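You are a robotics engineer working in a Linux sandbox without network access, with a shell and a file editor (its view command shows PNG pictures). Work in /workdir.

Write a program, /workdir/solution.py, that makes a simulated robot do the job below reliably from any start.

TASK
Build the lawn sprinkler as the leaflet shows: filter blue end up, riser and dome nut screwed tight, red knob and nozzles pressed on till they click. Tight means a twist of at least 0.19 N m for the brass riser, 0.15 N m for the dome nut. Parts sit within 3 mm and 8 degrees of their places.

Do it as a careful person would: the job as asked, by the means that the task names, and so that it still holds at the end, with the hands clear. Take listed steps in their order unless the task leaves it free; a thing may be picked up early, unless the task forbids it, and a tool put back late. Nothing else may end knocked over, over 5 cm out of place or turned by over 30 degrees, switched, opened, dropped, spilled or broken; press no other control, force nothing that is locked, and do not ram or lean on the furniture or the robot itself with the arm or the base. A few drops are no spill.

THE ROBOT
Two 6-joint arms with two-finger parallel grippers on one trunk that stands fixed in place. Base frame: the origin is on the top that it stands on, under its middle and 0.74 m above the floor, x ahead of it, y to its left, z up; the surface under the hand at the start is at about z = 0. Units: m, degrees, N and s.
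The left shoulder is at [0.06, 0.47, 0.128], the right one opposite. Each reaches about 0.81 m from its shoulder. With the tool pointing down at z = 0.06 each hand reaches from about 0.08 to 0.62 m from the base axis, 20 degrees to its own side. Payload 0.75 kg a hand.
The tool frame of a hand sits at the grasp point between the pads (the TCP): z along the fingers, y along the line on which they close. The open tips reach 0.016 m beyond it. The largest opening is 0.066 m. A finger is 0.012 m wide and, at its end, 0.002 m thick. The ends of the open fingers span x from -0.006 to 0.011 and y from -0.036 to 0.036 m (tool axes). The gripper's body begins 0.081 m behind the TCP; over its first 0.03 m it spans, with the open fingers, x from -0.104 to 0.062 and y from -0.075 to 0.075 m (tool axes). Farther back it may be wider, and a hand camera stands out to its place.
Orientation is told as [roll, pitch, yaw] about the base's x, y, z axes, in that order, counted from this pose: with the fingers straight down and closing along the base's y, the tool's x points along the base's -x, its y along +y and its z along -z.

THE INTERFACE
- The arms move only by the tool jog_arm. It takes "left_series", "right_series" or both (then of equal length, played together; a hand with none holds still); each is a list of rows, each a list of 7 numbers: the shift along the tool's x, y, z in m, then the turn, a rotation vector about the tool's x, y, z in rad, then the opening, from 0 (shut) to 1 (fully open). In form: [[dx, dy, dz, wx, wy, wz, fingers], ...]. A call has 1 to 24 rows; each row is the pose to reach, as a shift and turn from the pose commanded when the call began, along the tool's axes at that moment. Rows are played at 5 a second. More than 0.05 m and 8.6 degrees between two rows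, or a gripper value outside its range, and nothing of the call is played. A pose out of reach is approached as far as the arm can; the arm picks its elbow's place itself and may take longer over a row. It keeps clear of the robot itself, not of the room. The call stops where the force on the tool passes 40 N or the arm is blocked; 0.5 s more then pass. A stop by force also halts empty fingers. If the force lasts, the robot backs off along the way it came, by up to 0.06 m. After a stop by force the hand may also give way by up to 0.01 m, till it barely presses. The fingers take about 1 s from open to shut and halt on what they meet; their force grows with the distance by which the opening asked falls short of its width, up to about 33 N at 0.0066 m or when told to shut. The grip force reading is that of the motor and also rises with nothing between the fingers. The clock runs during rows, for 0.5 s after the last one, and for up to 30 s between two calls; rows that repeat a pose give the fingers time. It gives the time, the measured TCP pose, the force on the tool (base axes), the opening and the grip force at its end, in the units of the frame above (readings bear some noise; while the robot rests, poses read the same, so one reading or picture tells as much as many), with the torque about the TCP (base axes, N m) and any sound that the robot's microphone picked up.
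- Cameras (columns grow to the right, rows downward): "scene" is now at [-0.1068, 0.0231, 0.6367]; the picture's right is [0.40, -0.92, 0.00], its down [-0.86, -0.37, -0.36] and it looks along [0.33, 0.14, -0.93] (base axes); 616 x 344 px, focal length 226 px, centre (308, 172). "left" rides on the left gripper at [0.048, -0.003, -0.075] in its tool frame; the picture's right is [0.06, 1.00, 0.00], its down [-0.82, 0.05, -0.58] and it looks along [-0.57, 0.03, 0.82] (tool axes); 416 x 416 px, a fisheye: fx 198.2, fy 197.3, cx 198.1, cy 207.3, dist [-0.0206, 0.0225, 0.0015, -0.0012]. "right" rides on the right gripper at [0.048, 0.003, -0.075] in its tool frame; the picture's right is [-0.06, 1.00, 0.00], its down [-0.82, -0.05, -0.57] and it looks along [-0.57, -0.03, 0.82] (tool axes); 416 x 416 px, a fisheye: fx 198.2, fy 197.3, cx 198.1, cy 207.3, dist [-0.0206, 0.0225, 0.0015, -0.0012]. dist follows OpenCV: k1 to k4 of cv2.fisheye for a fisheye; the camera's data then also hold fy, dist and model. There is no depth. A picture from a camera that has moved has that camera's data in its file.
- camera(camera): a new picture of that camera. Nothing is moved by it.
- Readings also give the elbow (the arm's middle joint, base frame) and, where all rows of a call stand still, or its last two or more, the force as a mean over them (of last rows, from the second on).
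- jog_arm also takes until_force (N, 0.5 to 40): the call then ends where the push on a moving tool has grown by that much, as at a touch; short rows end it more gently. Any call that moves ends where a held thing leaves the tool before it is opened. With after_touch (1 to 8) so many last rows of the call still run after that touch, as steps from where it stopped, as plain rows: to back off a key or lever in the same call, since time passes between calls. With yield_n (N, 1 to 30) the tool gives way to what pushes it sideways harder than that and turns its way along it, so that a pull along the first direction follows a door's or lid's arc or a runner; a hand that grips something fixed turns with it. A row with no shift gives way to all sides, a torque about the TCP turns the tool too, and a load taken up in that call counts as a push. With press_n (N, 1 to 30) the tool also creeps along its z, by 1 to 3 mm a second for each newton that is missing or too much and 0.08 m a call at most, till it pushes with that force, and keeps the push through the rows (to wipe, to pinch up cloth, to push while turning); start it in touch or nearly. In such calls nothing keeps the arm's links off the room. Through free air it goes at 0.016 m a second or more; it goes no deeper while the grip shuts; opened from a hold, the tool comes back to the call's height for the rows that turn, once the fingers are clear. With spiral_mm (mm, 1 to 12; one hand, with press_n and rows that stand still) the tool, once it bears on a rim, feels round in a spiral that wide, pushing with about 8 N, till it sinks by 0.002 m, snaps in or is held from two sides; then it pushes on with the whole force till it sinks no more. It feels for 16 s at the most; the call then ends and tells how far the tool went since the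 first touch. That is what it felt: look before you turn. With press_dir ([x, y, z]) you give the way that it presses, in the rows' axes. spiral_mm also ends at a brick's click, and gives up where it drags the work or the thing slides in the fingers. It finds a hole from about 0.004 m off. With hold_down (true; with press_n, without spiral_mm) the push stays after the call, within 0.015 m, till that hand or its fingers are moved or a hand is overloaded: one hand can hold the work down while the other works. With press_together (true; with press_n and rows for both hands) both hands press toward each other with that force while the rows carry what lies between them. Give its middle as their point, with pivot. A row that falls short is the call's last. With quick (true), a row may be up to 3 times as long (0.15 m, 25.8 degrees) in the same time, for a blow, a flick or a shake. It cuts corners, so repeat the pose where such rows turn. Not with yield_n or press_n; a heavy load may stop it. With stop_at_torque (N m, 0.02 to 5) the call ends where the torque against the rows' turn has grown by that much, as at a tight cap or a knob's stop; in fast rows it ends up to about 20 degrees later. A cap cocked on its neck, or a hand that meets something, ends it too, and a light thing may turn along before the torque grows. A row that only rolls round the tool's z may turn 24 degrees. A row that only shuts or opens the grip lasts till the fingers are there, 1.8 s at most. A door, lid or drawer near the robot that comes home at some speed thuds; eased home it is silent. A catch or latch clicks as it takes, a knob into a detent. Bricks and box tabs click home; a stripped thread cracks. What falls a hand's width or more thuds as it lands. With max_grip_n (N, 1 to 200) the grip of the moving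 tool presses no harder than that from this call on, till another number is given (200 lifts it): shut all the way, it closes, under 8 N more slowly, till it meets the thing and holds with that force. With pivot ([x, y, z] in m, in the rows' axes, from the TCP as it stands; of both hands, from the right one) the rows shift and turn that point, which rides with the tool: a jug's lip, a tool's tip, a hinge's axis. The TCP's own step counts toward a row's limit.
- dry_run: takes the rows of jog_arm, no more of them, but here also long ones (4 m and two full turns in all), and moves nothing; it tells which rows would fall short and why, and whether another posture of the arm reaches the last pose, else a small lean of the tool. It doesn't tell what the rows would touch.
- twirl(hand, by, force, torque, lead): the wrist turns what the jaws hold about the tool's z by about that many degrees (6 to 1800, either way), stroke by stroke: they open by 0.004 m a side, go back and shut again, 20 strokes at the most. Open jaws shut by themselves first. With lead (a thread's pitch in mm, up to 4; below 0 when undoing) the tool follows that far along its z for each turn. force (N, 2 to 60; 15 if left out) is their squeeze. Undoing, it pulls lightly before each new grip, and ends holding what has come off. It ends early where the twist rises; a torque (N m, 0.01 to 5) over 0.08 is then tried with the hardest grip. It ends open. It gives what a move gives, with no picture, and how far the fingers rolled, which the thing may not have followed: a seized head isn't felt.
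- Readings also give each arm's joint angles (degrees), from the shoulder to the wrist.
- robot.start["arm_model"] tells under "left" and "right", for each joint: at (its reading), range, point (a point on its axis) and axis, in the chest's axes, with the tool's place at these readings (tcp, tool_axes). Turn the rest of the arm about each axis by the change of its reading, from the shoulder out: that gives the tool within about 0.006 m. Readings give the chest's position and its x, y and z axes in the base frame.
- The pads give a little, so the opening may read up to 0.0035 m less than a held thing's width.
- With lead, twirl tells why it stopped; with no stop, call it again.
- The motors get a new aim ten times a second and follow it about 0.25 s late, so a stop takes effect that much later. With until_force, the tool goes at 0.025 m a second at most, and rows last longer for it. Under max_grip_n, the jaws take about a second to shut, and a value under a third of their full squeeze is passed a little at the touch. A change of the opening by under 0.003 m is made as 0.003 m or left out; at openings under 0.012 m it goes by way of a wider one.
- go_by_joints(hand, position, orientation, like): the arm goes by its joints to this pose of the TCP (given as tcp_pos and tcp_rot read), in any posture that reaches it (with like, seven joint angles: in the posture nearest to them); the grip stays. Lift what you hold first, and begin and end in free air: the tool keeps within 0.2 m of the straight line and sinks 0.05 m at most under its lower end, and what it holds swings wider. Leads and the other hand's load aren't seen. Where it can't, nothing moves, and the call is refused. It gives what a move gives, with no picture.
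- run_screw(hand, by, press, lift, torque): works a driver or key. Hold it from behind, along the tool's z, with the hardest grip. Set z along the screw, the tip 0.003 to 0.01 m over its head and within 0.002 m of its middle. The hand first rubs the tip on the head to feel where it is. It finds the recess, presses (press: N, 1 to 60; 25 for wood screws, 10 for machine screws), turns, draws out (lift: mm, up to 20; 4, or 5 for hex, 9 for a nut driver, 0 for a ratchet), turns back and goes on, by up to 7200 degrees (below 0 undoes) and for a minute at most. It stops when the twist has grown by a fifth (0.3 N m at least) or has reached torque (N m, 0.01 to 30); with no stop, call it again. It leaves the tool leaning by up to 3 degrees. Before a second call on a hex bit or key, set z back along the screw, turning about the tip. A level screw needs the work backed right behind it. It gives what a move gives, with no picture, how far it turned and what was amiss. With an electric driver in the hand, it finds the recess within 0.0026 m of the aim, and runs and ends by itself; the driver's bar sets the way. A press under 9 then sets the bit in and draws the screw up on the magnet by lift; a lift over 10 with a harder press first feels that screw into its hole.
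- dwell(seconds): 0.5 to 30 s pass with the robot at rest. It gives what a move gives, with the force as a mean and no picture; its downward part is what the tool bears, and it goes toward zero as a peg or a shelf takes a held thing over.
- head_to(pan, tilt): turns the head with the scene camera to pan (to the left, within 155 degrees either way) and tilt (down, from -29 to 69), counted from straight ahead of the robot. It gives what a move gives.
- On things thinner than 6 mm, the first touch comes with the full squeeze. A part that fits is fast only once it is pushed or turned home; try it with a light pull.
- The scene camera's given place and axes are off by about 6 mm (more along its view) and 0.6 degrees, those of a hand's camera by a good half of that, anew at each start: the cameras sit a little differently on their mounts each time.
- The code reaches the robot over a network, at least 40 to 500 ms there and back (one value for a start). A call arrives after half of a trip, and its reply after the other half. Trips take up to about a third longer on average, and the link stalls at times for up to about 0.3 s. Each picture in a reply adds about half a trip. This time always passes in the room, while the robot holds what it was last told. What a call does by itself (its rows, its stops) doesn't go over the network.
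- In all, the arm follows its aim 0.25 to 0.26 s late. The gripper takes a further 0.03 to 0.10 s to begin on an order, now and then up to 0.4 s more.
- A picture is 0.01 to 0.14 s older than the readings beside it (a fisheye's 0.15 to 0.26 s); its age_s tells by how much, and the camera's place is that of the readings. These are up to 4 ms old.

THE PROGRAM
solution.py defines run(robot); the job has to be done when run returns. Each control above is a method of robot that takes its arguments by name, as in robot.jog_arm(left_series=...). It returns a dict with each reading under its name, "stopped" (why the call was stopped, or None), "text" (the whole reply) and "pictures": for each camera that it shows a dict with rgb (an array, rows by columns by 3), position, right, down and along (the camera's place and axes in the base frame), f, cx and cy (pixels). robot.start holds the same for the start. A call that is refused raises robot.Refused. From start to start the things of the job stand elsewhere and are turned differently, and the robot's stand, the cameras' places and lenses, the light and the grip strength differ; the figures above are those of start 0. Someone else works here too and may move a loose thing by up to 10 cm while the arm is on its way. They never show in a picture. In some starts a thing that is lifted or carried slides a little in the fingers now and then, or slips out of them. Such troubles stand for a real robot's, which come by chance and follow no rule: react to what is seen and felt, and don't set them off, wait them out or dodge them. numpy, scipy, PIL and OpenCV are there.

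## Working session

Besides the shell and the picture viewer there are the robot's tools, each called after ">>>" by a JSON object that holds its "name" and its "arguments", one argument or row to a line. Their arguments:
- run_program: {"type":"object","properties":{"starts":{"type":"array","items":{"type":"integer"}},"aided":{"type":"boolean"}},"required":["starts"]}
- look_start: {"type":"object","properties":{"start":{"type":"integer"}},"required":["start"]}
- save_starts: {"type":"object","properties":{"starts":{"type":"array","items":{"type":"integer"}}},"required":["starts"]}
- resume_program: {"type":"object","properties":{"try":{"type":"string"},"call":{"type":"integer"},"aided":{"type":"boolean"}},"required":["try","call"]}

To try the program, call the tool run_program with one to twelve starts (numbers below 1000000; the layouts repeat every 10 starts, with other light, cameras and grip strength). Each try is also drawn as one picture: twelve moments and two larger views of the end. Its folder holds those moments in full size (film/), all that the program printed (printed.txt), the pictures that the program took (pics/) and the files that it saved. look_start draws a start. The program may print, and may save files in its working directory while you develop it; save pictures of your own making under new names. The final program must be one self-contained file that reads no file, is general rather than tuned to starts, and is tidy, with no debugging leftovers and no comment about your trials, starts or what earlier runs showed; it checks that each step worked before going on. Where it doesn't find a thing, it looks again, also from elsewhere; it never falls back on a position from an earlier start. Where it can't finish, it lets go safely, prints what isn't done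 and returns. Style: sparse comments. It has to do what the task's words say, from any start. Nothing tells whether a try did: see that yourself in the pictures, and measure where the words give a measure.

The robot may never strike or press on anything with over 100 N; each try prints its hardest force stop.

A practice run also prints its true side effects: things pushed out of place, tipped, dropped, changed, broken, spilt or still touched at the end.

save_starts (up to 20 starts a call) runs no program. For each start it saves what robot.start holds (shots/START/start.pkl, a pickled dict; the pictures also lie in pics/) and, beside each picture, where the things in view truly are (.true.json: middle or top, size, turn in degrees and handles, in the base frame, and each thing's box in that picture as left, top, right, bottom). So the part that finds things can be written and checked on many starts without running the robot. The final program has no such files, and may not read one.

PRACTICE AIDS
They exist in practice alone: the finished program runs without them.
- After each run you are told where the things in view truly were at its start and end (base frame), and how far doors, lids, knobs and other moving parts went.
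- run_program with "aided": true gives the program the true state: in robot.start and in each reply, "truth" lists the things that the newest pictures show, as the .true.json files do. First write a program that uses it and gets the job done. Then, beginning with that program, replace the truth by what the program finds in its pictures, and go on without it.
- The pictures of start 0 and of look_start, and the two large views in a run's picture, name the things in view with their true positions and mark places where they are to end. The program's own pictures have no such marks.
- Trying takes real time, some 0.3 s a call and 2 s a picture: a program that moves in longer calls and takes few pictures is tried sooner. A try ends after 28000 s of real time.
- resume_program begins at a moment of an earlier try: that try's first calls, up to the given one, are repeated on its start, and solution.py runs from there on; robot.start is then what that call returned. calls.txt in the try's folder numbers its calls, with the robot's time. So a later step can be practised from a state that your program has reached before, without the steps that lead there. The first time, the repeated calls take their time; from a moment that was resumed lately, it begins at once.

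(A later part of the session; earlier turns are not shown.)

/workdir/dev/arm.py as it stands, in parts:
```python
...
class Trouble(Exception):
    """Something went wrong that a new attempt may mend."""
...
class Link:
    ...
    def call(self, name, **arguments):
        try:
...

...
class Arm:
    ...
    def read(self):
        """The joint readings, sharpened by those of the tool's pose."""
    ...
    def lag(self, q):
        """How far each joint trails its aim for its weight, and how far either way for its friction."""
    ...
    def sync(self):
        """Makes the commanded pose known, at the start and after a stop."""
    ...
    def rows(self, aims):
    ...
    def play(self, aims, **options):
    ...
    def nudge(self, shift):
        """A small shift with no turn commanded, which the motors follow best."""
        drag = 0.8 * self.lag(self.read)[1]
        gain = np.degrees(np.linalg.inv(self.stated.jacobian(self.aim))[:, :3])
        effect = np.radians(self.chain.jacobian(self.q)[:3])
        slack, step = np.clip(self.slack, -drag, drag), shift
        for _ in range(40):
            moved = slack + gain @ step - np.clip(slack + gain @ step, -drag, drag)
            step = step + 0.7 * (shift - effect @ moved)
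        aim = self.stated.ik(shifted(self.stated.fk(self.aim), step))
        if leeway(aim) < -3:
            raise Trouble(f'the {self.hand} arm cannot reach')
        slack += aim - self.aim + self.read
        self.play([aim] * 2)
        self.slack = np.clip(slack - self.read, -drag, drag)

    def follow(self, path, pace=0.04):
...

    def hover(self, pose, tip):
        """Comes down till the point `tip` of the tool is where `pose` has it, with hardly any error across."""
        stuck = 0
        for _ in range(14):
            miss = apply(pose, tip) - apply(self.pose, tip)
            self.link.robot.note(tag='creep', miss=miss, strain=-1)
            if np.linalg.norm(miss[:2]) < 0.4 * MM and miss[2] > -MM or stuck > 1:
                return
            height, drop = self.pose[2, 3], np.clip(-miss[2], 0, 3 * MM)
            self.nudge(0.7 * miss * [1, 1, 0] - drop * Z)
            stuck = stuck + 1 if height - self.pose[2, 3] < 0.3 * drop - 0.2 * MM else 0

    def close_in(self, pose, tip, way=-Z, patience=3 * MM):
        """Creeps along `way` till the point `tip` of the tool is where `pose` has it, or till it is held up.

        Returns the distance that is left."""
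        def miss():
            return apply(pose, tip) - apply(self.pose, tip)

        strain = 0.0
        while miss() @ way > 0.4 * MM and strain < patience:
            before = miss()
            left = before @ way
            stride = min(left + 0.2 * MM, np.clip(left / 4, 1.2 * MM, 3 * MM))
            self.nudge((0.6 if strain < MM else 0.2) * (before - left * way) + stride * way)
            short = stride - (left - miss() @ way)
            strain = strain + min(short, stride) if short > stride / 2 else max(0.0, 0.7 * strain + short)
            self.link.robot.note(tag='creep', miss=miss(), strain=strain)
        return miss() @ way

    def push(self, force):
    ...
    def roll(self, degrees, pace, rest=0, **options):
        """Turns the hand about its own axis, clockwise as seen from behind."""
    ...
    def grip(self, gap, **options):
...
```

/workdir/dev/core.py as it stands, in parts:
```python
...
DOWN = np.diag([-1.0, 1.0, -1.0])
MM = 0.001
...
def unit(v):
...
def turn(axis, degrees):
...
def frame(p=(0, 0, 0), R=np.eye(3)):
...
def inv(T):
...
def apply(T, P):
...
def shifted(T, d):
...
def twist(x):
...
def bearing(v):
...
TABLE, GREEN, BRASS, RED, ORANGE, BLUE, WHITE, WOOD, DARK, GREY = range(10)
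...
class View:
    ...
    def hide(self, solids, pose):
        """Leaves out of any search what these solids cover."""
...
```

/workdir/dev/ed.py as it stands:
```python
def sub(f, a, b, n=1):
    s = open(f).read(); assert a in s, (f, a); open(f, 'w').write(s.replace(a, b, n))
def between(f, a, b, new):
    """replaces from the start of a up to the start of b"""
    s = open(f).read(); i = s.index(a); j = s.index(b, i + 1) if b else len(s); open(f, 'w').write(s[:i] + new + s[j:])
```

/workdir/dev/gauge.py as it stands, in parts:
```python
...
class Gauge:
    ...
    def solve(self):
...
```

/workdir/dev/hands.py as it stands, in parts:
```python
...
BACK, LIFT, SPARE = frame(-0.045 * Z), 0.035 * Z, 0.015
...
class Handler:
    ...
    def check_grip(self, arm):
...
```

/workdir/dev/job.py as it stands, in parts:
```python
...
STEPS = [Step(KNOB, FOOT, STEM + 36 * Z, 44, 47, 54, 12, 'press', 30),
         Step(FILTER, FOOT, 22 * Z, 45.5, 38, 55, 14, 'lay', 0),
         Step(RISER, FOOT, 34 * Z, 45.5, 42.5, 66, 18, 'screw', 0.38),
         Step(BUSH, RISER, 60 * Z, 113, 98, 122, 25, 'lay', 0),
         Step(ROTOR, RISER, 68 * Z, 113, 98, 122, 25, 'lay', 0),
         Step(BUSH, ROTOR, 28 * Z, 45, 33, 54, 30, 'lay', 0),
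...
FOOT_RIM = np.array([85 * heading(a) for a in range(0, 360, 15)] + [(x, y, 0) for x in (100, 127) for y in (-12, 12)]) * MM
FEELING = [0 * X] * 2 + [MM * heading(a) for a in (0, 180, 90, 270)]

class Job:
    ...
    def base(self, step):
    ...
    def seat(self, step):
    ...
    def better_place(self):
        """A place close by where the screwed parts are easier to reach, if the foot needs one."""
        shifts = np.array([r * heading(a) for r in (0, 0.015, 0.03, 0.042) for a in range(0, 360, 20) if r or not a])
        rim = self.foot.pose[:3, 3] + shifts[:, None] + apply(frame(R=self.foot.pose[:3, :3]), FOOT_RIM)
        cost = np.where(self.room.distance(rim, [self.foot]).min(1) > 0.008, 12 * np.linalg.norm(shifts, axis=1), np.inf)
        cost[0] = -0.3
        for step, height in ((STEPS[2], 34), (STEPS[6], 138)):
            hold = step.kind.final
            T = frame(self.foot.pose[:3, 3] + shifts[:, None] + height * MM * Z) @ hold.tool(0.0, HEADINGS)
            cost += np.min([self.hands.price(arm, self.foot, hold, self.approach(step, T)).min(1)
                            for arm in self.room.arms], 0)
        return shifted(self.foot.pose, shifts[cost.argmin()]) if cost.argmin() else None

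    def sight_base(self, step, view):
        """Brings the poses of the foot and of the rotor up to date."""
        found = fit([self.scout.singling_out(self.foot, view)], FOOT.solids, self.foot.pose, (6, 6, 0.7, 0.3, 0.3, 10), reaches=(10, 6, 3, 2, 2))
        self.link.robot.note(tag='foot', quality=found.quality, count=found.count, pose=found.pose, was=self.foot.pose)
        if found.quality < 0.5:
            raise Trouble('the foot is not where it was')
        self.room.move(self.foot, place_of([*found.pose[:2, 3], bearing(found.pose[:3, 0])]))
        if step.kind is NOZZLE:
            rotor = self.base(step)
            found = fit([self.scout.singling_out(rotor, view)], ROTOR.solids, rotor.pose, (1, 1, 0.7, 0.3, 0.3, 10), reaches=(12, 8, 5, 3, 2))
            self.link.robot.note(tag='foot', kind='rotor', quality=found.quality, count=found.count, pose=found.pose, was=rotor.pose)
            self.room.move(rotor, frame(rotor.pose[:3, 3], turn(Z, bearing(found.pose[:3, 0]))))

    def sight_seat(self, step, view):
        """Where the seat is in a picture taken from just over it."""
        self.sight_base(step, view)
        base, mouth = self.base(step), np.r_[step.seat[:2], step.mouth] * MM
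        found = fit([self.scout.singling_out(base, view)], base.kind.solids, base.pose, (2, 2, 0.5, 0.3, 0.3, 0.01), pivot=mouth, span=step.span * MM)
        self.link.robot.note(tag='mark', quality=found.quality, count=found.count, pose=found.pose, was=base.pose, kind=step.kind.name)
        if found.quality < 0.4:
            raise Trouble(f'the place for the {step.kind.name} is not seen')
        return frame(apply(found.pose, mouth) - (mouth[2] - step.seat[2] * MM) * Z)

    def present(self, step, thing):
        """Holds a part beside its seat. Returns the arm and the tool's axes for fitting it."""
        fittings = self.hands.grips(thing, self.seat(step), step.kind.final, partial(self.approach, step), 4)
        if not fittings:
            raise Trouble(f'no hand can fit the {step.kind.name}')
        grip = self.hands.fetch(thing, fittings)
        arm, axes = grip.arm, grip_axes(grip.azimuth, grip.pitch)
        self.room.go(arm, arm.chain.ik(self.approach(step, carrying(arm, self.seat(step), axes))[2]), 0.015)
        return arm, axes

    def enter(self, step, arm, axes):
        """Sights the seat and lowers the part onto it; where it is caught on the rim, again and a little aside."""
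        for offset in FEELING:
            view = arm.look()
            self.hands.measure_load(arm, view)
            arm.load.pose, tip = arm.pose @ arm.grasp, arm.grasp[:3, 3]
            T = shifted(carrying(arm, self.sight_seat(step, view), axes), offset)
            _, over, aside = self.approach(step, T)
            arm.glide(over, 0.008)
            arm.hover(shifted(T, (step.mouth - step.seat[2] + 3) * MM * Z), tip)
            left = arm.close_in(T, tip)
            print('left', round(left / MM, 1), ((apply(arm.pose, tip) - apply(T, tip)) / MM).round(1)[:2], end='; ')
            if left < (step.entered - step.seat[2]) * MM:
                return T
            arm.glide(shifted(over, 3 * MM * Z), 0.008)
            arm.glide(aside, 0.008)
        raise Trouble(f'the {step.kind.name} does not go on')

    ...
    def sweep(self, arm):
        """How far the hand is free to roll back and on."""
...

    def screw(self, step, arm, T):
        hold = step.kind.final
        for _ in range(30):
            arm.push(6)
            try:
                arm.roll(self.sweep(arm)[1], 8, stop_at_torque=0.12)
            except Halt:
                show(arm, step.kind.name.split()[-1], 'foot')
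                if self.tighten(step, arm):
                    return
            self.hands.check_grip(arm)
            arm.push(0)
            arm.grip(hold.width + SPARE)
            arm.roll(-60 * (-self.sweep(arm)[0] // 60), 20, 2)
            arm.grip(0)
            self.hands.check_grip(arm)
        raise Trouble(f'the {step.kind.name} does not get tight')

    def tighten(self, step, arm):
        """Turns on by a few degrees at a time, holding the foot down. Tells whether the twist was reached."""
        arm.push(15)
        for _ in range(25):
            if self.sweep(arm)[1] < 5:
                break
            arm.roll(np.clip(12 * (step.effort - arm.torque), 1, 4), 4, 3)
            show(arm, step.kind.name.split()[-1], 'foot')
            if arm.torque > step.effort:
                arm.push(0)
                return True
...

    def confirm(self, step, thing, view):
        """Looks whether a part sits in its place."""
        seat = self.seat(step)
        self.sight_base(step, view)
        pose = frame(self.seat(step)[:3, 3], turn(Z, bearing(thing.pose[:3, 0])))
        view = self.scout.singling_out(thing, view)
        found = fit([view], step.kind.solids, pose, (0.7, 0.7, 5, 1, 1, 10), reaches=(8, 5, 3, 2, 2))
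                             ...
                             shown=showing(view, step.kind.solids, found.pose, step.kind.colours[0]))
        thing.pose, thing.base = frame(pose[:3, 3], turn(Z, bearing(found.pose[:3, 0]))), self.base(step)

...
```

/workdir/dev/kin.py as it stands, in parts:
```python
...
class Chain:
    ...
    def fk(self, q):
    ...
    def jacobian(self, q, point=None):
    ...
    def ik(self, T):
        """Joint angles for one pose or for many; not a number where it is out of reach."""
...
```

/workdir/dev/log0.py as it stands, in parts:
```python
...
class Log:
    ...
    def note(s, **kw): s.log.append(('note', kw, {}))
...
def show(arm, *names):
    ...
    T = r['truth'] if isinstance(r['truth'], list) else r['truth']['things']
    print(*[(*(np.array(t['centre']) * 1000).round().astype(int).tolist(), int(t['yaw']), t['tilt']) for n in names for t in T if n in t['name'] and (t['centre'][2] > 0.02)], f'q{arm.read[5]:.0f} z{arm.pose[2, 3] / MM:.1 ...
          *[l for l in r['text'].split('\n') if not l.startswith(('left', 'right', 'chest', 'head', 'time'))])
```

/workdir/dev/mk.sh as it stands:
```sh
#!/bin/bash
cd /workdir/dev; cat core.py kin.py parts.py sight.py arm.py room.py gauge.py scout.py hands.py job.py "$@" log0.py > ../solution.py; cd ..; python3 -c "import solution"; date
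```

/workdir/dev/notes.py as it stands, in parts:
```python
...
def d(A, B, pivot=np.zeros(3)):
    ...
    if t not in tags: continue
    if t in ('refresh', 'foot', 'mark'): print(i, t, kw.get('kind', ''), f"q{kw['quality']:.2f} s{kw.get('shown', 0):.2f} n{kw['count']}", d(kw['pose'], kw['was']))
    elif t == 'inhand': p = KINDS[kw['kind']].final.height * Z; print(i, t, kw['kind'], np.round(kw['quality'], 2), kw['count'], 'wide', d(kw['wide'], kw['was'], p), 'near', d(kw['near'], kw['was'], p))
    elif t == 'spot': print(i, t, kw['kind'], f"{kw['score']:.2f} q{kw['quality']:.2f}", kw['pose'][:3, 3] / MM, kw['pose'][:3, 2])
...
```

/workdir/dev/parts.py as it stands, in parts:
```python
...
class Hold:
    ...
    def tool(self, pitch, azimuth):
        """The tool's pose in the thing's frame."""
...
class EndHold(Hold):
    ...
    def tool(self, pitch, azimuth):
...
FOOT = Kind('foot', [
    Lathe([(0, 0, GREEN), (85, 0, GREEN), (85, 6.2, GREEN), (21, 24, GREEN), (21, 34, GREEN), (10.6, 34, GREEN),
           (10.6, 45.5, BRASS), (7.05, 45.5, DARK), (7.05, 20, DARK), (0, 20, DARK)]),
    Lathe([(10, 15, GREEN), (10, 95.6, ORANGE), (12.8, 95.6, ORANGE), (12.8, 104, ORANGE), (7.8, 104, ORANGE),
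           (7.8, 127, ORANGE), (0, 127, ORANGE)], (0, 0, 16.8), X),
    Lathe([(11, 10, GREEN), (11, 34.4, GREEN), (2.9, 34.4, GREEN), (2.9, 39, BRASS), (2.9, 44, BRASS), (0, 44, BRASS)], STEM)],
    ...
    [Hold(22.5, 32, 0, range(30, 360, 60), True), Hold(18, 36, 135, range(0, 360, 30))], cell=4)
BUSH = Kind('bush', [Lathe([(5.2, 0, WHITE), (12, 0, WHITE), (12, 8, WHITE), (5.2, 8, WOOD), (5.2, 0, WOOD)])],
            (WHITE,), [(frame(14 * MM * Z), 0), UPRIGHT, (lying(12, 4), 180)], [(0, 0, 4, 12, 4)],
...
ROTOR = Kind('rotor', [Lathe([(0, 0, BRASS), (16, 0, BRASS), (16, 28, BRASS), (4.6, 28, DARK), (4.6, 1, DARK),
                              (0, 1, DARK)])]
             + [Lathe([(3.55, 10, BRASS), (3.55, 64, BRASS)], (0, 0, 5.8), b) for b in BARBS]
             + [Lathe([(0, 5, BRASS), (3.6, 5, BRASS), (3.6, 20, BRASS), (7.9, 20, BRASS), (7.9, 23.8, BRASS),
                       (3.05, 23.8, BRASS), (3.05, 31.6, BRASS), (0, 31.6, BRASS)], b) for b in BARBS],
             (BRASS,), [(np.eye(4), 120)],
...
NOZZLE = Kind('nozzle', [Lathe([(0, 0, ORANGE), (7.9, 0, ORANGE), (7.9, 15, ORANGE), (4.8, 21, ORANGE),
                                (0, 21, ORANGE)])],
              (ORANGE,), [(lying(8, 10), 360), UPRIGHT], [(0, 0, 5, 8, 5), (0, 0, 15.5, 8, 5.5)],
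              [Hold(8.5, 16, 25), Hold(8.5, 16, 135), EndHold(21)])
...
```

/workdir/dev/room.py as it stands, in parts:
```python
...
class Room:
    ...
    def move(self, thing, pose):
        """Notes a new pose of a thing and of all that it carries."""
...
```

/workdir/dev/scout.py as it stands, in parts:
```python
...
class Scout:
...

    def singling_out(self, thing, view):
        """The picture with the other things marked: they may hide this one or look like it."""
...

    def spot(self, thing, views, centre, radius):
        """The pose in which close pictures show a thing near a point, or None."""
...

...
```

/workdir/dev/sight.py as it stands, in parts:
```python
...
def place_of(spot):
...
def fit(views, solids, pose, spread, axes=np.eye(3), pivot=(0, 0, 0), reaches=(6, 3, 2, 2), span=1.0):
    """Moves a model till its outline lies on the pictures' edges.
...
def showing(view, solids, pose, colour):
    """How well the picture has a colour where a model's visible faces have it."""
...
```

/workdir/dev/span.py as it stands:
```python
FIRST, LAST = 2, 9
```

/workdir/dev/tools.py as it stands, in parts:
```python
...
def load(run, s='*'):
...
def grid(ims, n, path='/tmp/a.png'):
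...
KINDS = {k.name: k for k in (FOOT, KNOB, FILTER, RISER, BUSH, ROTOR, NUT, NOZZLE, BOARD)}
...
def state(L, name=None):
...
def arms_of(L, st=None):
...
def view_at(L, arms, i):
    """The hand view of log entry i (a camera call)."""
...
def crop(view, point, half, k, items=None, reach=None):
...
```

```bash
cd /workdir/dev; export PYTHONPATH=$PYTHONPATH:.; cat > lagv.py <<'E'
from tools import *
import sys
def series(run, s, hand, aim0):
    L = load(run, s); arms = arms_of(L); a = arms[hand]; T = a.stated.fk(aim0); out = []
    for i, (n, kw, r) in enumerate(L):
        if n == 'go_by_joints' and kw['hand'] == hand: T = frame(kw['position'], Rot.from_euler('xyz', kw['orientation'], degrees=True).as_matrix() @ DOWN)
        elif n == 'jog_arm' and hand + '_series' in kw:
            T = T @ twist(np.array(kw[hand + '_series'][-1][:6]))
        else: continue
        a.link.reading = r; q = a.read; aim = a.stated.ik(T); sag, drag = a.lag(q)
        out.append((i, len(kw.get(hand + '_series', [])), aim, q, sag, drag, r))
    return out
if __name__ == '__main__':
    aim0 = state(load(22, 11))['arms'][0]['aim']; last = None
    for i, n, aim, q, sag, drag, r in series(27, 11, 'left', aim0):
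        if last is not None and (110 <= i <= 135 or 143 <= i <= 160 or 248 <= i <= 257): print(i, n, 'da', (aim - last[0])[:5], 'dq', (q - last[1])[:5], 'slack', (aim - q - sag)[:5])
        last = aim, q
    print(drag)
E
python3 lagv.py
```

```text
110 7 da [ 2.52 -2.8   3.47  1.63 -1.84] dq [ 2.35 -1.05  2.01  1.35 -1.5 ] slack [ 0.48 -0.95  0.36  0.23  0.06]
112 2 da [ 0.21  0.24  0.58 -0.01 -0.82] dq [ 0.35 -0.01  0.49 -0.01 -0.85] slack [ 0.33 -0.7   0.45  0.24  0.09]
114 2 da [-0.25  0.12  0.59  0.01 -0.7 ] dq [ 0.   -0.06  0.81  0.   -0.8 ] slack [ 0.08 -0.53  0.22  0.25  0.19]
116 2 da [-0.03  0.23  0.81  0.01 -1.04] dq [-0.01 -0.02  0.91  0.   -0.99] slack [ 0.06 -0.28  0.12  0.26  0.13]
118 2 da [-0.02  0.3   0.91  0.01 -1.2 ] dq [-0.02 -0.02  0.89  0.04 -1.23] slack [0.06 0.03 0.13 0.23 0.17]
120 2 da [-0.02  0.44 -0.89 -0.    0.45] dq [0.01 0.03 0.   0.03 0.19] slack [ 0.03  0.44 -0.77  0.19  0.43]
122 2 da [-0.04  0.28 -0.46  0.    0.18] dq [-0.01  0.   -0.2  -0.    0.2 ] slack [ 0.    0.72 -1.02  0.2   0.41]
124 2 da [-0.03  0.29 -0.29  0.    0.  ] dq [ 0.02  0.14 -0.06 -0.   -0.  ] slack [-0.05  0.88 -1.26  0.2   0.41]
126 2 da [-0.05  0.21 -0.33  0.    0.12] dq [ 0.    0.32 -0.44  0.01  0.09] slack [-0.1   0.78 -1.15  0.19  0.44]
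128 2 da [-0.05 -0.16  0.25  0.   -0.1 ] dq [ 0.01  0.01 -0.04  0.   -0.01] slack [-0.16  0.61 -0.86  0.19  0.35]
130 2 da [-0.06 -0.43  0.28  0.    0.15] dq [0. 0. 0. 0. 0.] slack [-0.22  0.18 -0.58  0.19  0.51]
132 2 da [-0.06  0.62 -0.69  0.    0.06] dq [-0.02  0.02 -0.15  0.01  0.13] slack [-0.25  0.79 -1.12  0.19  0.44]
134 2 da [-0.04 -0.53  0.64  0.   -0.1 ] dq [-0.    0.   -0.02 -0.   -0.  ] slack [-0.29  0.25 -0.46  0.19  0.34]
144 7 da [ 3.67 -2.35  2.88 -0.4  -1.27] dq [ 2.9  -0.72  1.68 -0.14 -1.05] slack [ 0.54 -1.17  0.7  -0.3  -0.28]
146 2 da [ 0.18  0.19  0.58 -0.01 -0.77] dq [ 0.24 -0.04  0.65 -0.02 -0.67] slack [ 0.48 -0.94  0.63 -0.28 -0.38]
148 2 da [ 0.08  0.29  0.65 -0.   -0.94] dq [ 0.09 -0.03  0.83 -0.15 -1.15] slack [ 0.47 -0.63  0.45 -0.13 -0.16]
150 2 da [ 0.08  0.25  0.83 -0.   -1.08] dq [ 0.04 -0.04  0.88  0.03 -0.92] slack [ 0.5  -0.34  0.39 -0.15 -0.32]
152 2 da [-0.34  0.28  0.88  0.02 -1.15] dq [ 0.01  0.01  1.04 -0.01 -1.38] slack [ 0.15 -0.08  0.22 -0.12 -0.09]
154 2 da [-0.03  0.38 -0.86  0.    0.48] dq [-0.02 -0.02  0.03 -0.    0.36] slack [ 0.13  0.32 -0.67 -0.12  0.02]
156 2 da [-0.02  0.44 -0.72  0.    0.28] dq [ 0.03  0.11 -0.56 -0.02  0.23] slack [ 0.08  0.66 -0.83 -0.1   0.07]
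158 2 da [-0.04  0.2  -0.24  0.    0.04] dq [ 0.01  0.17 -0.43  0.    0.28] slack [ 0.04  0.69 -0.64 -0.11 -0.17]
160 2 da [-0.04 -0.19  1.09  0.   -0.9 ] dq [-0.01  0.02  0.01  0.02 -0.72] slack [ 0.01  0.48  0.44 -0.12 -0.35]
248 4 da [ 0.01  0.38  0.25 -0.06  0.31] dq [ 0.01 -0.21  0.36 -0.03 -0.46] slack [0.16 1.39 0.39 0.01 0.46]
249 15 da [ 0.  0.  0. -0.  0.] dq [-0.25 -0.15 -0.21  0.35  1.16] slack [ 0.41  1.54  0.6  -0.35 -0.71]
250 15 da [ 0.  0.  0. -0.  0.] dq [ 0.55  0.32  0.1  -0.46 -1.03] slack [-0.13  1.23  0.5   0.12  0.33]
251 4 da [ 0.31 -0.68 -0.18 -0.08 -0.35] dq [ 0.02 -0.06  0.09 -0.04 -0.12] slack [0.16 0.6  0.23 0.08 0.1 ]
252 2 da [0. 0. 0. 0. 0.] dq [ 0.02 -0.    0.   -0.12 -0.02] slack [0.14 0.61 0.22 0.2  0.12]
253 6 da [-0.  0.  0.  0.  0.] dq [0.52 0.03 0.24 0.34 0.01] slack [-0.38  0.58 -0.01 -0.14  0.11]
254 6 da [0. 0. 0. 0. 0.] dq [-0.16 -0.01  0.01 -0.3  -0.03] slack [-0.23  0.59 -0.03  0.17  0.13]
255 6 da [ 0.  0.  0. -0.  0.] dq [ 0.45  0.01 -0.06  0.37 -0.09] slack [-0.67  0.58  0.03 -0.2   0.22]
256 2 da [0. 0. 0. 0. 0.] dq [-0.44  0.   -0.2  -0.49 -0.28] slack [-0.23  0.57  0.23  0.29  0.5 ]
257 4 da [ 0.41  0.62  0.53 -0.3  -0.5 ] dq [ 0.   -0.07  0.13 -0.01 -0.14] slack [0.17 1.26 0.63 0.   0.14]
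[0.22 0.69 0.45 0.15 0.1  0.3 ]
```

```bash
cd /workdir/dev; export PYTHONPATH=$PYTHONPATH:.; cat > ov.py <<'E'
"""ov.py run start i1,i2.. : overlays the fit that follows each picture"""
from tools import *
import sys
L = load(int(sys.argv[1]), sys.argv[2]); arms = arms_of(L); ims = []
for j in map(int, sys.argv[3].split(',')):
    kw = L[j][1]; i = max(k for k in range(j) if L[k][0] == 'camera'); v = view_at(L, arms, i)
    kind = KINDS[kw.get('kind', 'foot').replace('confirm ', '')]; pose = kw['pose'] if 'pose' in kw else kw['tool'] @ kw['near']
    half = int(sys.argv[4]) if len(sys.argv) > 4 else 70
    im = crop(v, apply(pose, kind.middle), half, max(1, 280 // half), [(kind.solids, inv(v.pose) @ pose)] + v.clutter, 3)[::-1, ::-1].copy()
    cv2.putText(im, str(j), (5, 20), 0, 0.7, (255, 0, 255), 2); ims.append(im)
grid(ims, 3)
E
python3 ov.py 27 11 318,330
```

```text
(no output)
```

View /tmp/a.png

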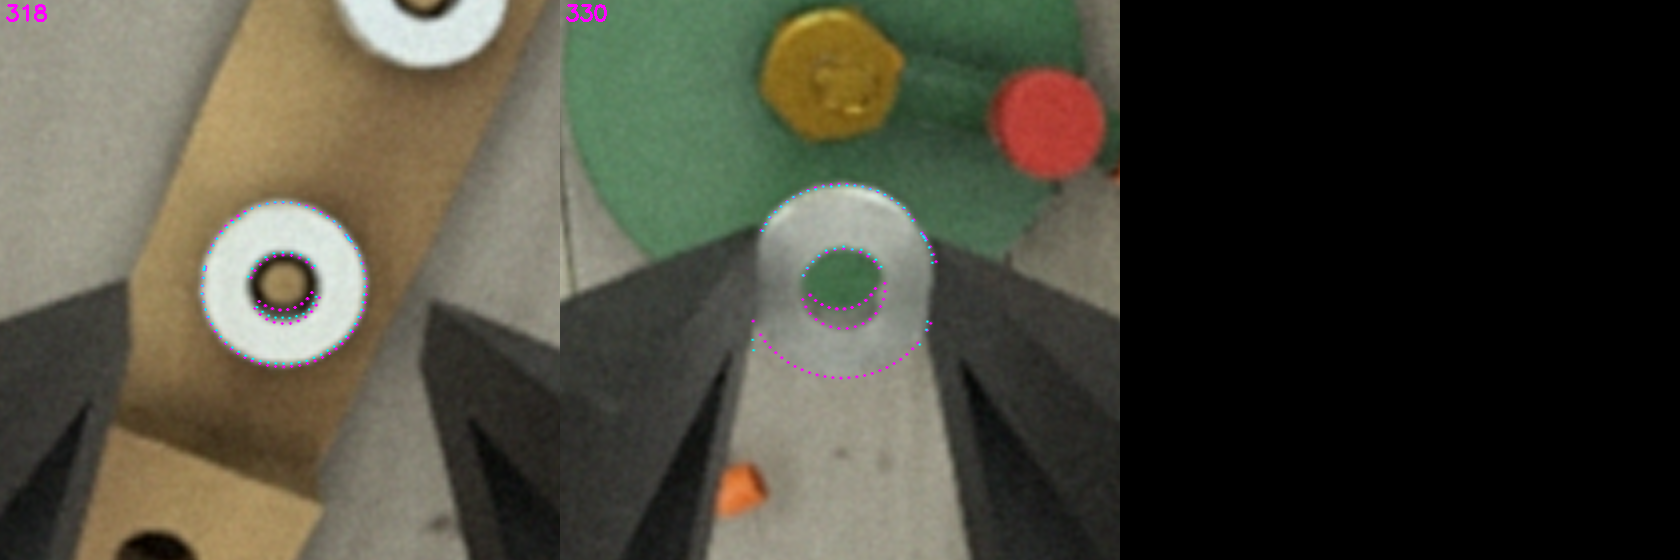

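```bash
cd /workdir/dev; export PYTHONPATH=$PYTHONPATH:.; python3 - <<'E'
from ed import *
sub('arm.py', '''        slack += aim - self.aim + self.read
        self.play([aim] * 2)
        self.slack = np.clip(slack - self.read, -drag, drag)
''', '''        self.slack = np.clip(slack + aim - self.aim, -drag, drag)
        self.play([aim] * 2)
''')
between('arm.py', '    def hover(self', '    def close_in(self', '''    def centre(self, pose, tip):
        """Shifts across till the point `tip` of the tool is over where `pose` has it."""
        for _ in range(5):
            miss = (apply(pose, tip) - apply(self.pose, tip)) * [1, 1, 0]
            self.link.robot.note(tag='creep', miss=miss, strain=-1)
            if np.linalg.norm(miss) < 0.6 * MM:
                return
            self.nudge(0.7 * miss)

    def feel(self, force):
        """Bears down on a rim and feels round for the hole."""
        down = self.stated.jacobian(self.read)[:3] @ np.linalg.solve(self.chain.jacobian(self.q), np.r_[-Z, 0, 0, 0])
        self.link.call('jog_arm', **self.rows([self.aim] * 3), press_n=force, spiral_mm=3,
                       press_dir=(unit(down) @ self.stated.fk(self.aim)[:3, :3]).tolist())
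        show(self, 'foot')
        self.sync()

''')
sub('parts.py', "(12, 8, WHITE), (5.2, 8, WOOD), (5.2, 0, WOOD)])]", "(12, 8, WHITE), (5.2, 8, WHITE), (5.2, 0, WHITE)])]")
sub('hands.py', "if found.quality < 0.4:", "if found.quality < 0.3:")
between('scout.py', '    def singling_out(', '    def spot(', '''    def singling_out(self, things, view):
        """The picture with the other things marked: they may hide these or look like them."""
        view = copy(view)
        view.free, view.clutter = view.free.copy(), list(view.clutter)
        for other in self.room.things:
            if other not in things:
                view.clutter.append((other.kind.solids, inv(view.pose) @ other.pose))
                if other.kind is FOOT or other.kind.colours[0] == things[0].kind.colours[0]:
                    view.hide(other.kind.solids, other.pose)
        return view

''')
for f in ('scout.py', 'hands.py', 'job.py'):
    s = open(f).read().replace('singling_out(thing,', 'singling_out([thing],'); open(f, 'w').write(s)
between('job.py', '    def sight_base(', '    def present(', '''    def assembly(self, view):
        """The picture, and the solids of the foot and of what it carries, in the foot's frame."""
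        things, solids = [t for t in self.room.things if t is self.foot or t.base], []
        for thing in things:
            for solid in map(copy, thing.kind.solids):
                solid.T = inv(self.foot.pose) @ thing.pose @ solid.T
                solids.append(solid)
        return self.scout.singling_out(things, view), solids

    def sight_rotor(self, view):
        """Notes how far the rotor has spun."""
        rotor = self.base(STEPS[-1])
        things = [rotor] + [t for t in self.room.things if t.base is rotor and t.kind is NOZZLE]
        view = self.scout.singling_out(things, view)

        def merit(T):
            return sum(showing(view, t.kind.solids[t is rotor:], T @ t.pose, t.kind.colours[0]) for t in things)

        spins = [rotor.pose @ frame(R=turn(Z, a)) @ inv(rotor.pose) for a in sorted(range(-180, 180, 4), key=abs)]
        merits = np.array([merit(T) for T in spins])
        pose = spins[np.argmax(merits > merits.max() - 0.1)] @ rotor.pose
        found = fit([view], ROTOR.solids, pose, (1, 1, 0.7, 0.3, 0.3, 5))
        self.link.robot.note(tag='foot', kind='rotor', quality=found.quality, count=found.count, pose=found.pose, was=rotor.pose)
        self.room.move(rotor, frame(rotor.pose[:3, 3], turn(Z, bearing(found.pose[:3, 0]))))

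    def sight_seat(self, step, view):
        """Brings the sprinkler's pose up to date, and returns that of a seat as a close picture shows it."""
        found = fit([self.scout.singling_out([self.foot], view)], FOOT.solids, self.foot.pose, (6, 6, 0.7, 0.3, 0.3, 10), reaches=(12, 8, 5, 3, 2))
        self.link.robot.note(tag='foot', quality=found.quality, count=found.count, pose=found.pose, was=self.foot.pose)
        if found.quality < 0.5:
            raise Trouble('the foot is not where it was')
        self.room.move(self.foot, place_of([*found.pose[:2, 3], bearing(found.pose[:3, 0])]))
        if self.base(STEPS[-1]).base:
            self.sight_rotor(view)
        view, solids = self.assembly(view)
        mouth = apply(inv(self.foot.pose) @ self.base(step).pose, np.r_[step.seat[:2], step.mouth] * MM)
        pose = fit([view], solids, self.foot.pose, (2, 2, 0.7, 0.5, 0.5, 2), reaches=(3, 2, 2)).pose
        found = fit([view], solids, pose, (1.5, 1.5, 0.5, 0.1, 0.1, 0.1), pivot=mouth, reaches=(4, 3, 2, 2), span=step.span * MM)
        self.link.robot.note(tag='mark', quality=found.quality, count=found.count, pose=found.pose @ frame(mouth), was=self.foot.pose @ frame(mouth), kind=step.kind.name, whole=pose @ frame(mouth))
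        pose = found.pose if found.quality > 0.5 and found.count > 12 else pose
        return frame(apply(pose, mouth) - (step.mouth - step.seat[2]) * MM * Z)

''')
sub('job.py', '''            arm.hover(shifted(T, (step.mouth - step.seat[2] + 3) * MM * Z), tip)
            left = arm.close_in(T, tip)
''', '''            arm.centre(T, tip)
            left = arm.close_in(T, tip)
            if left > (step.entered - step.seat[2]) * MM:
                print('caught', round(left / MM, 1), ((apply(arm.pose, tip) - apply(T, tip)) / MM).round(1)[:2], end='; ')
                arm.feel(8)
                left = (apply(arm.pose, tip) - apply(T, tip))[2]
''')
sub('job.py', "        hold = step.kind.final\n        for _ in range(30)", "        hold, tip, axis = step.kind.final, arm.grasp[:3, 3], arm.pose\n        for _ in range(30)")
sub('job.py', '''// 60), 20, 2)
''', '''// 60), 16, 2)
            arm.centre(axis, tip)
''')
between('job.py', '        seat = self.seat(step)\n        self.sight_base', '        view = self.scout.singling_out([thing]', '''        pose = frame(self.sight_seat(step, view)[:3, 3], turn(Z, bearing(thing.pose[:3, 0])))
''')
sub('job.py', "thing.pose, thing.base = frame(pose[:3, 3],", "thing.pose, thing.base = frame(self.seat(step)[:3, 3],")
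sub('job.py', "FEELING = [0 * X] * 2 +", "FEELING = [2 * MM * X, 0 * X] +")
sub('job.py', '''            show(arm, step.kind.name.split()[-1], 'foot')
            if arm.torque''', '''            print(f'{arm.read[5]:.0f}:{arm.torque:.2f}', end=' ')
            if arm.torque''')
sub('notes.py', "d(kw['pose'], kw['was']))\n    elif t == 'inhand'", "d(kw['pose'], kw['was']), *(['whole', d(kw['whole'], kw['was'])] if 'whole' in kw else []))\n    elif t == 'inhand'")
sub('log0.py', "(t['centre'][2] > 0.02)]", "(t['centre'][2] > 0.02)]")
E
./mk.sh state.py span.py e11.py
```

```text
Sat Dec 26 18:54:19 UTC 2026
```

>>> {"name": "resume_program", "arguments": {
  "try": "022_start11",
  "call": 212,
  "aided": true
}}

```text
start 11: the program ran to its end; ended at 701 s after 112 calls; force stops 0; side effects: sp riser is still touched; picture: runs/028_start11/film.png
truly, at the start (base frame, m): sprinkler foot middle [0.347, 0.125, 0.023], turned 134.0 degrees; water filter middle [0.439, -0.097, 0.018], turned 47.0 degrees; nylon bush middle [0.17, -0.082, 0.018], turned 35.0 degrees; nylon bush middle [0.211, -0.054, 0.018], turned 35.0 degrees; sprinkler rotor middle [0.52, 0.339, 0.016], turned 32.0 degrees; brass riser middle [0.547, 0.035, 0.013], turned -88.0 degrees; spray nozzle middle [0.483, 0.183, 0.008], turned 161.0 degrees; spray nozzle middle [0.479, -0.01, 0.008], turned 53.0 degrees; spray nozzle middle [0.596, 0.22, 0.008], turned 158.0 degrees; dome nut middle [0.419, -0.041, 0.012], turned -31.0 degrees; flow knob middle [0.387, -0.13, 0.008], turned -137.0 degrees; leaflet middle [0.227, 0.3, 0.133], turned 58.0 degrees; parts board middle [0.213, -0.052, 0.01], turned 35.0 degrees
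truly, at the end (base frame, m): sprinkler foot middle [0.347, 0.124, 0.023], turned 134.0 degrees; water filter middle [0.361, 0.109, 0.04], turned 41.0 degrees; nylon bush middle [0.17, -0.082, 0.018], turned 35.0 degrees; nylon bush middle [0.211, -0.054, 0.018], turned 35.0 degrees; sprinkler rotor middle [0.52, 0.339, 0.016], turned 32.0 degrees; brass riser middle [0.361, 0.109, 0.092], turned 68.0 degrees; spray nozzle middle [0.479, -0.01, 0.008], turned 53.0 degrees; spray nozzle middle [0.596, 0.22, 0.008], turned 158.0 degrees; dome nut middle [0.419, -0.041, 0.012], turned -31.0 degrees; flow knob middle [0.318, 0.154, 0.044], turned 122.0 degrees; parts board middle [0.213, -0.052, 0.01], turned 35.0 degrees; leaflet middle [0.226, 0.301, 0.133], turned 58.0 degrees
take riser left 110.0 1.8; set [39. 24.] ; take riser left -45.0 1.9; set [38. 24.] up; take riser left 0.0 0.4; caught 12.2 [ 0.2 -0.3]; (347, 124, 23, 134, 0) q81 z77.7 F1.0 M0.04 the left tool went since the first touch: [-0.0041, -0.0012, -0.0069] stopped in row 3 (left hand): it sank and bears again, or is held from two sides; the commanded pose is now the measured one
left 5.3 [-3.  -1.6]; the riser is not in the fingers
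```

```bash
cd /workdir/dev; export PYTHONPATH=$PYTHONPATH:.; python3 notes.py 28 11 inhand,foot,mark,creep 95 400 | cut -c1-500; python3 tr.py 28 11 left riser 118 -1 | cut -c1-130
```

```text
105 creep 0.5,-0.1,-3.3 | 0.2,-0.1,-2.6 | 1.4,-1.2,0.6
105 inhand riser [0.55 0.72] 302 wide -4.9 0.2 5.6 -0.6 -5.4 0.6 near 1.2 -0.1 3.6 -0.2 1.7 -0.2
106 foot  q0.83 s0.00 n227 -0.8 0.0 -0.0 0.0 -0.2 -0.1
107 mark riser q0.68 s0.00 n57 -0.2 -0.0 0.1 0.1 -0.2 0.1 whole -0.2 -0.2 -0.2 0.1 -0.2 0.1
128 creep -1.3,-1.4,-0.0 | -1.3,-1.3,-0.0 | 0.5,0.3,-0.0 | 1.0,-0.2,-24.9 | -0.1,0.4,-21.3 | 0.3,-0.0,-17.6 | -0.1,0.2,-15.1 | -0.3,0.1,-13.6 | -0.2,0.3,-12.2
118 jog 2 (365, 111, 108, -180, 1) [363.3 108.8  89.9] 79.6 [2.5, -2.5, -1.5] -0.02 0.0317 
120 jog 2 (365, 111, 106, -180, 1) [363.5 108.6  87.4] 79.6 [1.2, -1.8, -1.5] -0.03 0.0317 
122 jog 2 (365, 111, 104, -180, 1) [363.6 108.8  85.9] 79.6 [1.6, -1.2, -1.0] -0.04 0.0317 
124 jog 2 (365, 111, 103, -179, 1) [363.5 108.7  84.5] 79.7 [2.0, -2.7, 4.9] -0.01 0.0317 
126 jog 3 (361, 109, 96, -179, 0) [359.3 107.8  77.5] 81.3 [-1.1, -0.1, 1.0] 0.04 0.0317 stopped in row 3 (left hand): it sank and
127 go_ 0 (361, 109, 96, -179, 0) [359.3 107.8  77.6] 81.3 [0.6, 0.2, -1.2] 0.02 0.0317 
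129 jog 4 (361, 109, 96, -179, 0) [359.4 107.8  77.5] 81.3 [0.1, 1.1, 3.0] -0.03 0.0317 
130 jog 16 (361, 109, 96, 58, 0) [360.8 109.4  76.6] -42.0 [2.4, -1.2, 5.3] 0.09 0.0317 
131 jog 15 (361, 109, 95, -59, 0) [361.6 107.9  76.5] -158.3 [2.6, 0.6, -0.9] 0.07 0.0317 
132 jog 4 (361, 109, 95, -59, 0) [361.6 107.9  76.5] -158.4 [-1.7, 2.0, -2.7] -0.01 0.0317 
133 jog 2 (361, 109, 95, -59, 0) [361.5 107.7  76.7] -158.4 [-1.0, 1.9, -0.2] 0.01 0.0466 
134 jog 7 (361, 109, 95, -59, 0) [362.  107.4  76.9] -48.2 [0.6, -1.0, -1.1] -0.03 0.0466 
135 jog 7 (361, 109, 95, -59, 0) [362.4 107.1  77. ] 62.3 [0.7, -0.3, -0.4] 0.0 0.0466 
136 jog 7 (361, 109, 95, -59, 0) [362.6 106.9  77.1] 141.3 [1.0, -1.4, 0.0] -0.03 0.0466 
138 jog 2 (361, 109, 95, -59, 0) [360.6 109.6  75.9] 141.6 [4.1, -4.6, -0.1] -0.03 0.0466 
140 jog 2 (361, 109, 95, -59, 0) [358.6 108.4  76. ] 141.9 [4.2, -5.8, -0.3] 0.0 0.0466 
142 jog 2 (361, 109, 95, -58, 0) [360.4 108.8  76.1] 141.9 [5.7, -4.3, 0.1] -0.03 0.0317 
143 jog 4 (361, 109, 95, -58, 0) [360.4 108.8  76.1] 141.9 [3.1, -2.9, 1.4] -0.01 0.0317 
144 jog 13 (361, 109, 95, -160, 0) [360.8 108.5  76. ] 40.2 [3.4, -3.5, 1.1] 0.04 0.0317 
145 jog 13 (361, 109, 94, 97, 0) [360.2 108.1  75.9] -62.7 [4.1, -4.2, -0.5] 0.04 0.0317 
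146 jog 12 (361, 109, 94, 2, 0) [359.8 109.   75.2] -157.4 [2.2, -0.9, 0.1] 0.04 0.0317 
147 jog 4 (361, 109, 94, 2, 0) [359.8 109.   75.3] -157.5 [4.3, -4.9, -0.5] -0.02 0.0315 
148 jog 2 (361, 109, 94, 2, 0) [359.2 109.6  75.3] -157.5 [1.7, -1.3, -0.8] 0.03 0.0466 
149 jog 7 (361, 109, 94, 2, 0) [359.6 109.5  75.7] -47.0 [1.6, -1.0, -1.3] -0.01 0.0466 
150 jog 7 (361, 109, 94, 2, 0) [359.6 109.2  76. ] 63.3 [3.1, -3.0, -0.4] 0.0 0.0466 
151 jog 7 (361, 109, 94, 2, 0) [359.4 108.4  76. ] 142.2 [2.5, -2.6, 0.0] -0.06 0.0466 
153 jog 2 (361, 109, 94, 2, 0) [359.3 108.5  76. ] 142.2 [2.1, -2.7, -0.2] -0.06 0.0466 
155 jog 2 (361, 109, 94, 2, 0) [359.2 108.5  76.1] 142.2 [1.7, -2.1, 0.0] -0.06 0.0466 
157 jog 2 (361, 109, 94, 2, 0) [359.1 108.6  76.1] 142.4 [2.4, -3.5, -0.2] -0.06 0.0466 
159 jog 2 (361, 109, 94, 2, 0) [359.  108.6  76.2] 142.4 [2.4, -3.0, -0.1] -0.04 0.0466 
161 jog 2 (361, 109, 94, 3, 0) [360.4 109.   76.1] 142.5 [3.9, -4.7, -0.4] -0.08 0.0317 
162 jog 4 (361, 109, 94, 3, 0) [360.3 109.   76. ] 142.5 [2.7, -2.9, 0.2] -0.03 0.0317 
163 jog 13 (361, 109, 93, -99, 0) [360.4 108.9  77.2] 40.4 [1.1, -1.4, 3.9] 0.06 0.0314 
164 jog 13 (361, 109, 93, 163, 0) [359.6 107.7  78. ] -62.2 [2.4, -3.3, 1.4] 0.07 0.0309 
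165 jog 12 (361, 109, 92, 70, 0) [358.8 109.2  76.9] -156.7 [-0.1, 1.6, 0.7] 0.07 0.031 
166 jog 4 (361, 109, 92, 70, 0) [358.7 109.2  76.9] -156.9 [2.3, -2.1, -3.1] -0.08 0.031 
167 jog 2 (361, 109, 92, 70, 0) [359.2 109.4  77. ] -156.8 [1.7, -1.5, -1.7] -0.01 0.047 
168 jog 7 (361, 109, 92, 70, 0) [358.5 110.3  77.3] -46.5 [1.6, -0.4, -1.3] 0.0 0.047 
169 jog 7 (361, 109, 92, 70, 0) [358.6 108.9  77.6] 63.9 [1.3, -1.3, 0.2] -0.01 0.047 
170 jog 7 (361, 109, 92, 70, 0) [358.3 108.8  77.8] 143.1 [2.0, -2.0, 0.6] -0.08 0.047 
172 jog 2 (361, 109, 92, 68, 0) [359.9 108.   81.8] 143.3 [5.7, -3.5, 4.9] -0.07 0.0243 
```

```bash
cd /workdir/dev; export PYTHONPATH=$PYTHONPATH:.; python3 - <<'E'
from ed import *
between('arm.py', '    def centre(self', '    def feel(self', '''    def centre(self, point, tip, axes=(1, 1, 0)):
        """Shifts along the given axes till the point `tip` of the tool is at `point`."""
        for _ in range(5):
            miss = (point - apply(self.pose, tip)) * axes
            self.link.robot.note(tag='creep', miss=miss, strain=-1)
            if np.linalg.norm(miss / [0.6, 0.6, 1.2]) < MM:
                return
            self.nudge(0.7 * miss)

''')
sub('job.py', 'arm.centre(T, tip)', 'arm.centre(apply(T, tip), tip)')
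between('job.py', '    def screw(self', '    def tighten(self', '''    def screw(self, step, arm, T):
        hold, seat = step.kind.final, apply(T, arm.grasp[:3, 3])
        end = apply(arm.pose, arm.grasp[:3, 3])
        for _ in range(30):
            arm.push(8)
            start = arm.read[5]
            try:
                arm.roll(self.sweep(arm)[1], 8, stop_at_torque=0.12)
            except Halt:
                show(arm, step.kind.name.split()[-1], 'foot')
                if self.tighten(step, arm):
                    return
            self.hands.check_grip(arm)
            end[2] = max(seat[2], end[2] - LEAD * abs(arm.read[5] - start) / 360)
            arm.push(0)
            arm.grip(hold.width + SPARE)
            arm.roll(-60 * (-self.sweep(arm)[0] // 60), 16, 2)
            arm.centre(end + hold.height * Z, hold.pinch, (1, 1, 1))
            arm.grip(0)
            arm.grasp = inv(hold.tool(0.0, hold.azimuths[0]))
            self.hands.check_grip(arm)
        raise Trouble(f'the {step.kind.name} does not get tight')

''')
sub('job.py', "FEELING =", "LEAD = 1.5 * MM\nFEELING =")
E
./mk.sh state.py span.py e11.py
```

```text
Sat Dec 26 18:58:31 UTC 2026
```

>>> {"name": "resume_program", "arguments": {
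  "try": "022_start11",
  "call": 212,
  "aided": true
}}

```text
start 11: the program ran to its end; ended at 1086 s after 318 calls; force stops 0; side effects: sp dome is still touched; picture: runs/029_start11/film.png
truly, at the start (base frame, m): sprinkler foot middle [0.347, 0.125, 0.023], turned 134.0 degrees; water filter middle [0.439, -0.097, 0.018], turned 47.0 degrees; nylon bush middle [0.17, -0.082, 0.018], turned 35.0 degrees; nylon bush middle [0.211, -0.054, 0.018], turned 35.0 degrees; sprinkler rotor middle [0.52, 0.339, 0.016], turned 32.0 degrees; brass riser middle [0.547, 0.035, 0.013], turned -88.0 degrees; spray nozzle middle [0.483, 0.183, 0.008], turned 161.0 degrees; spray nozzle middle [0.479, -0.01, 0.008], turned 53.0 degrees; spray nozzle middle [0.596, 0.22, 0.008], turned 158.0 degrees; dome nut middle [0.419, -0.041, 0.012], turned -31.0 degrees; flow knob middle [0.387, -0.13, 0.008], turned -137.0 degrees; leaflet middle [0.227, 0.3, 0.133], turned 58.0 degrees; parts board middle [0.213, -0.052, 0.01], turned 35.0 degrees
truly, at the end (base frame, m): sprinkler foot middle [0.346, 0.125, 0.023], turned 133.0 degrees; nylon bush middle [0.31, -0.003, 0.004], turned 37.0 degrees; sprinkler rotor middle [0.371, 0.096, 0.118], turned -141.0 degrees; brass riser middle [0.36, 0.11, 0.091], turned -171.0 degrees; spray nozzle middle [0.483, 0.183, 0.008], turned 161.0 degrees; spray nozzle middle [0.479, -0.01, 0.008], turned 53.0 degrees; dome nut middle [0.352, 0.099, 0.193], turned 115.0 degrees; flow knob middle [0.318, 0.156, 0.044], turned 121.0 degrees; leaflet middle [0.224, 0.302, 0.133], turned 58.0 degrees; parts board middle [0.212, -0.052, 0.01], turned 34.0 degrees
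take riser left 110.0 1.8; set [39. 24.] ; take riser left -45.0 1.9; set [38. 24.] up; take riser left 0.0 0.4; caught 11.9 [ 0.5 -0.5]; (347, 125, 23, 133, 0) q78 z74.6 F0.9 M-0.00 the left tool went since the first touch: [-0.0042, 0.0005, -0.0067] stopped in row 3 (left hand): it sank and bears again, or is held from two sides; the commanded pose is now the measured one
left 5.3 [-2.8 -0.7]; (359, 111, 98, 98, 1) (346, 125, 24, 133, 1) q-5 z76.5 F-4.8 M0.09
-8:0.13 -11:0.18 -13:0.14 -16:0.18 -19:0.19 -21:0.17 -24:0.18 -26:0.20 -28:0.17 -31:0.16 -34:0.16 -36:0.15 -39:0.17 -41:0.17 -44:0.17 -47:0.17 -49:0.13 -52:0.09 -56:0.11 -59:0.14 -62:0.14 -65:0.06 -69:0.08 -72:0.12 -75:0.09 (360, 110, 91, -159, 0) (345, 125, 23, 133, 0) q97 z71.0 F0.5 M0.04
94:0.23 91:0.21 90:0.27 88:0.28 87:0.36 87:0.32 85:0.37 85:0.39 (360, 110, 91, -171, 0) (345, 125, 23, 133, 0) q85 z115.7 F-2.6 M-0.01
take bush left -10.0 1.5; caught 46.1 [-0.7 -1.2]; (345, 125, 23, 133, 0) q79 z113.0 F2.7 M-0.02 the left tool went since the first touch: [-0.002, 0.0016, -0.0448] stopped in row 3 (left hand): it sank and bears again, or is held from two sides; the commanded pose is now the measured one
left 1.2 [-2.1  0.3]; (360, 111, 98, 17, 0) (345, 125, 23, 133, 0) q79 z158.1 F-1.4 M-0.03
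take rotor left 0.0 0.4; caught 36.4 [-0.3  0.3]; (346, 125, 23, 133, 0) q88 z141.4 F-0.4 M-0.01 the left tool went since the first touch: [-0.0026, 0.0009, -0.0294] stopped in row 3 (left hand): it sank and bears again, or is held from two sides; the commanded pose is now the measured one
left 7.4 [-1.3 -0.6]; (371, 96, 118, -141, 0) (346, 125, 23, 133, 0) q88 z186.1 F-2.8 M-0.01
take bush right -17.0 1.1; the bush is not where it was
take bush right -17.0 1.1; set [31. -0.] up; take bush left 5.0 1.1; the bush is not where it was
take dome nut right -5.0 0.8; set [28.  3.] up; take dome nut left 0.0 1.0; jog_arm was refused: row 9 steps farther than a row can; nothing moved
```

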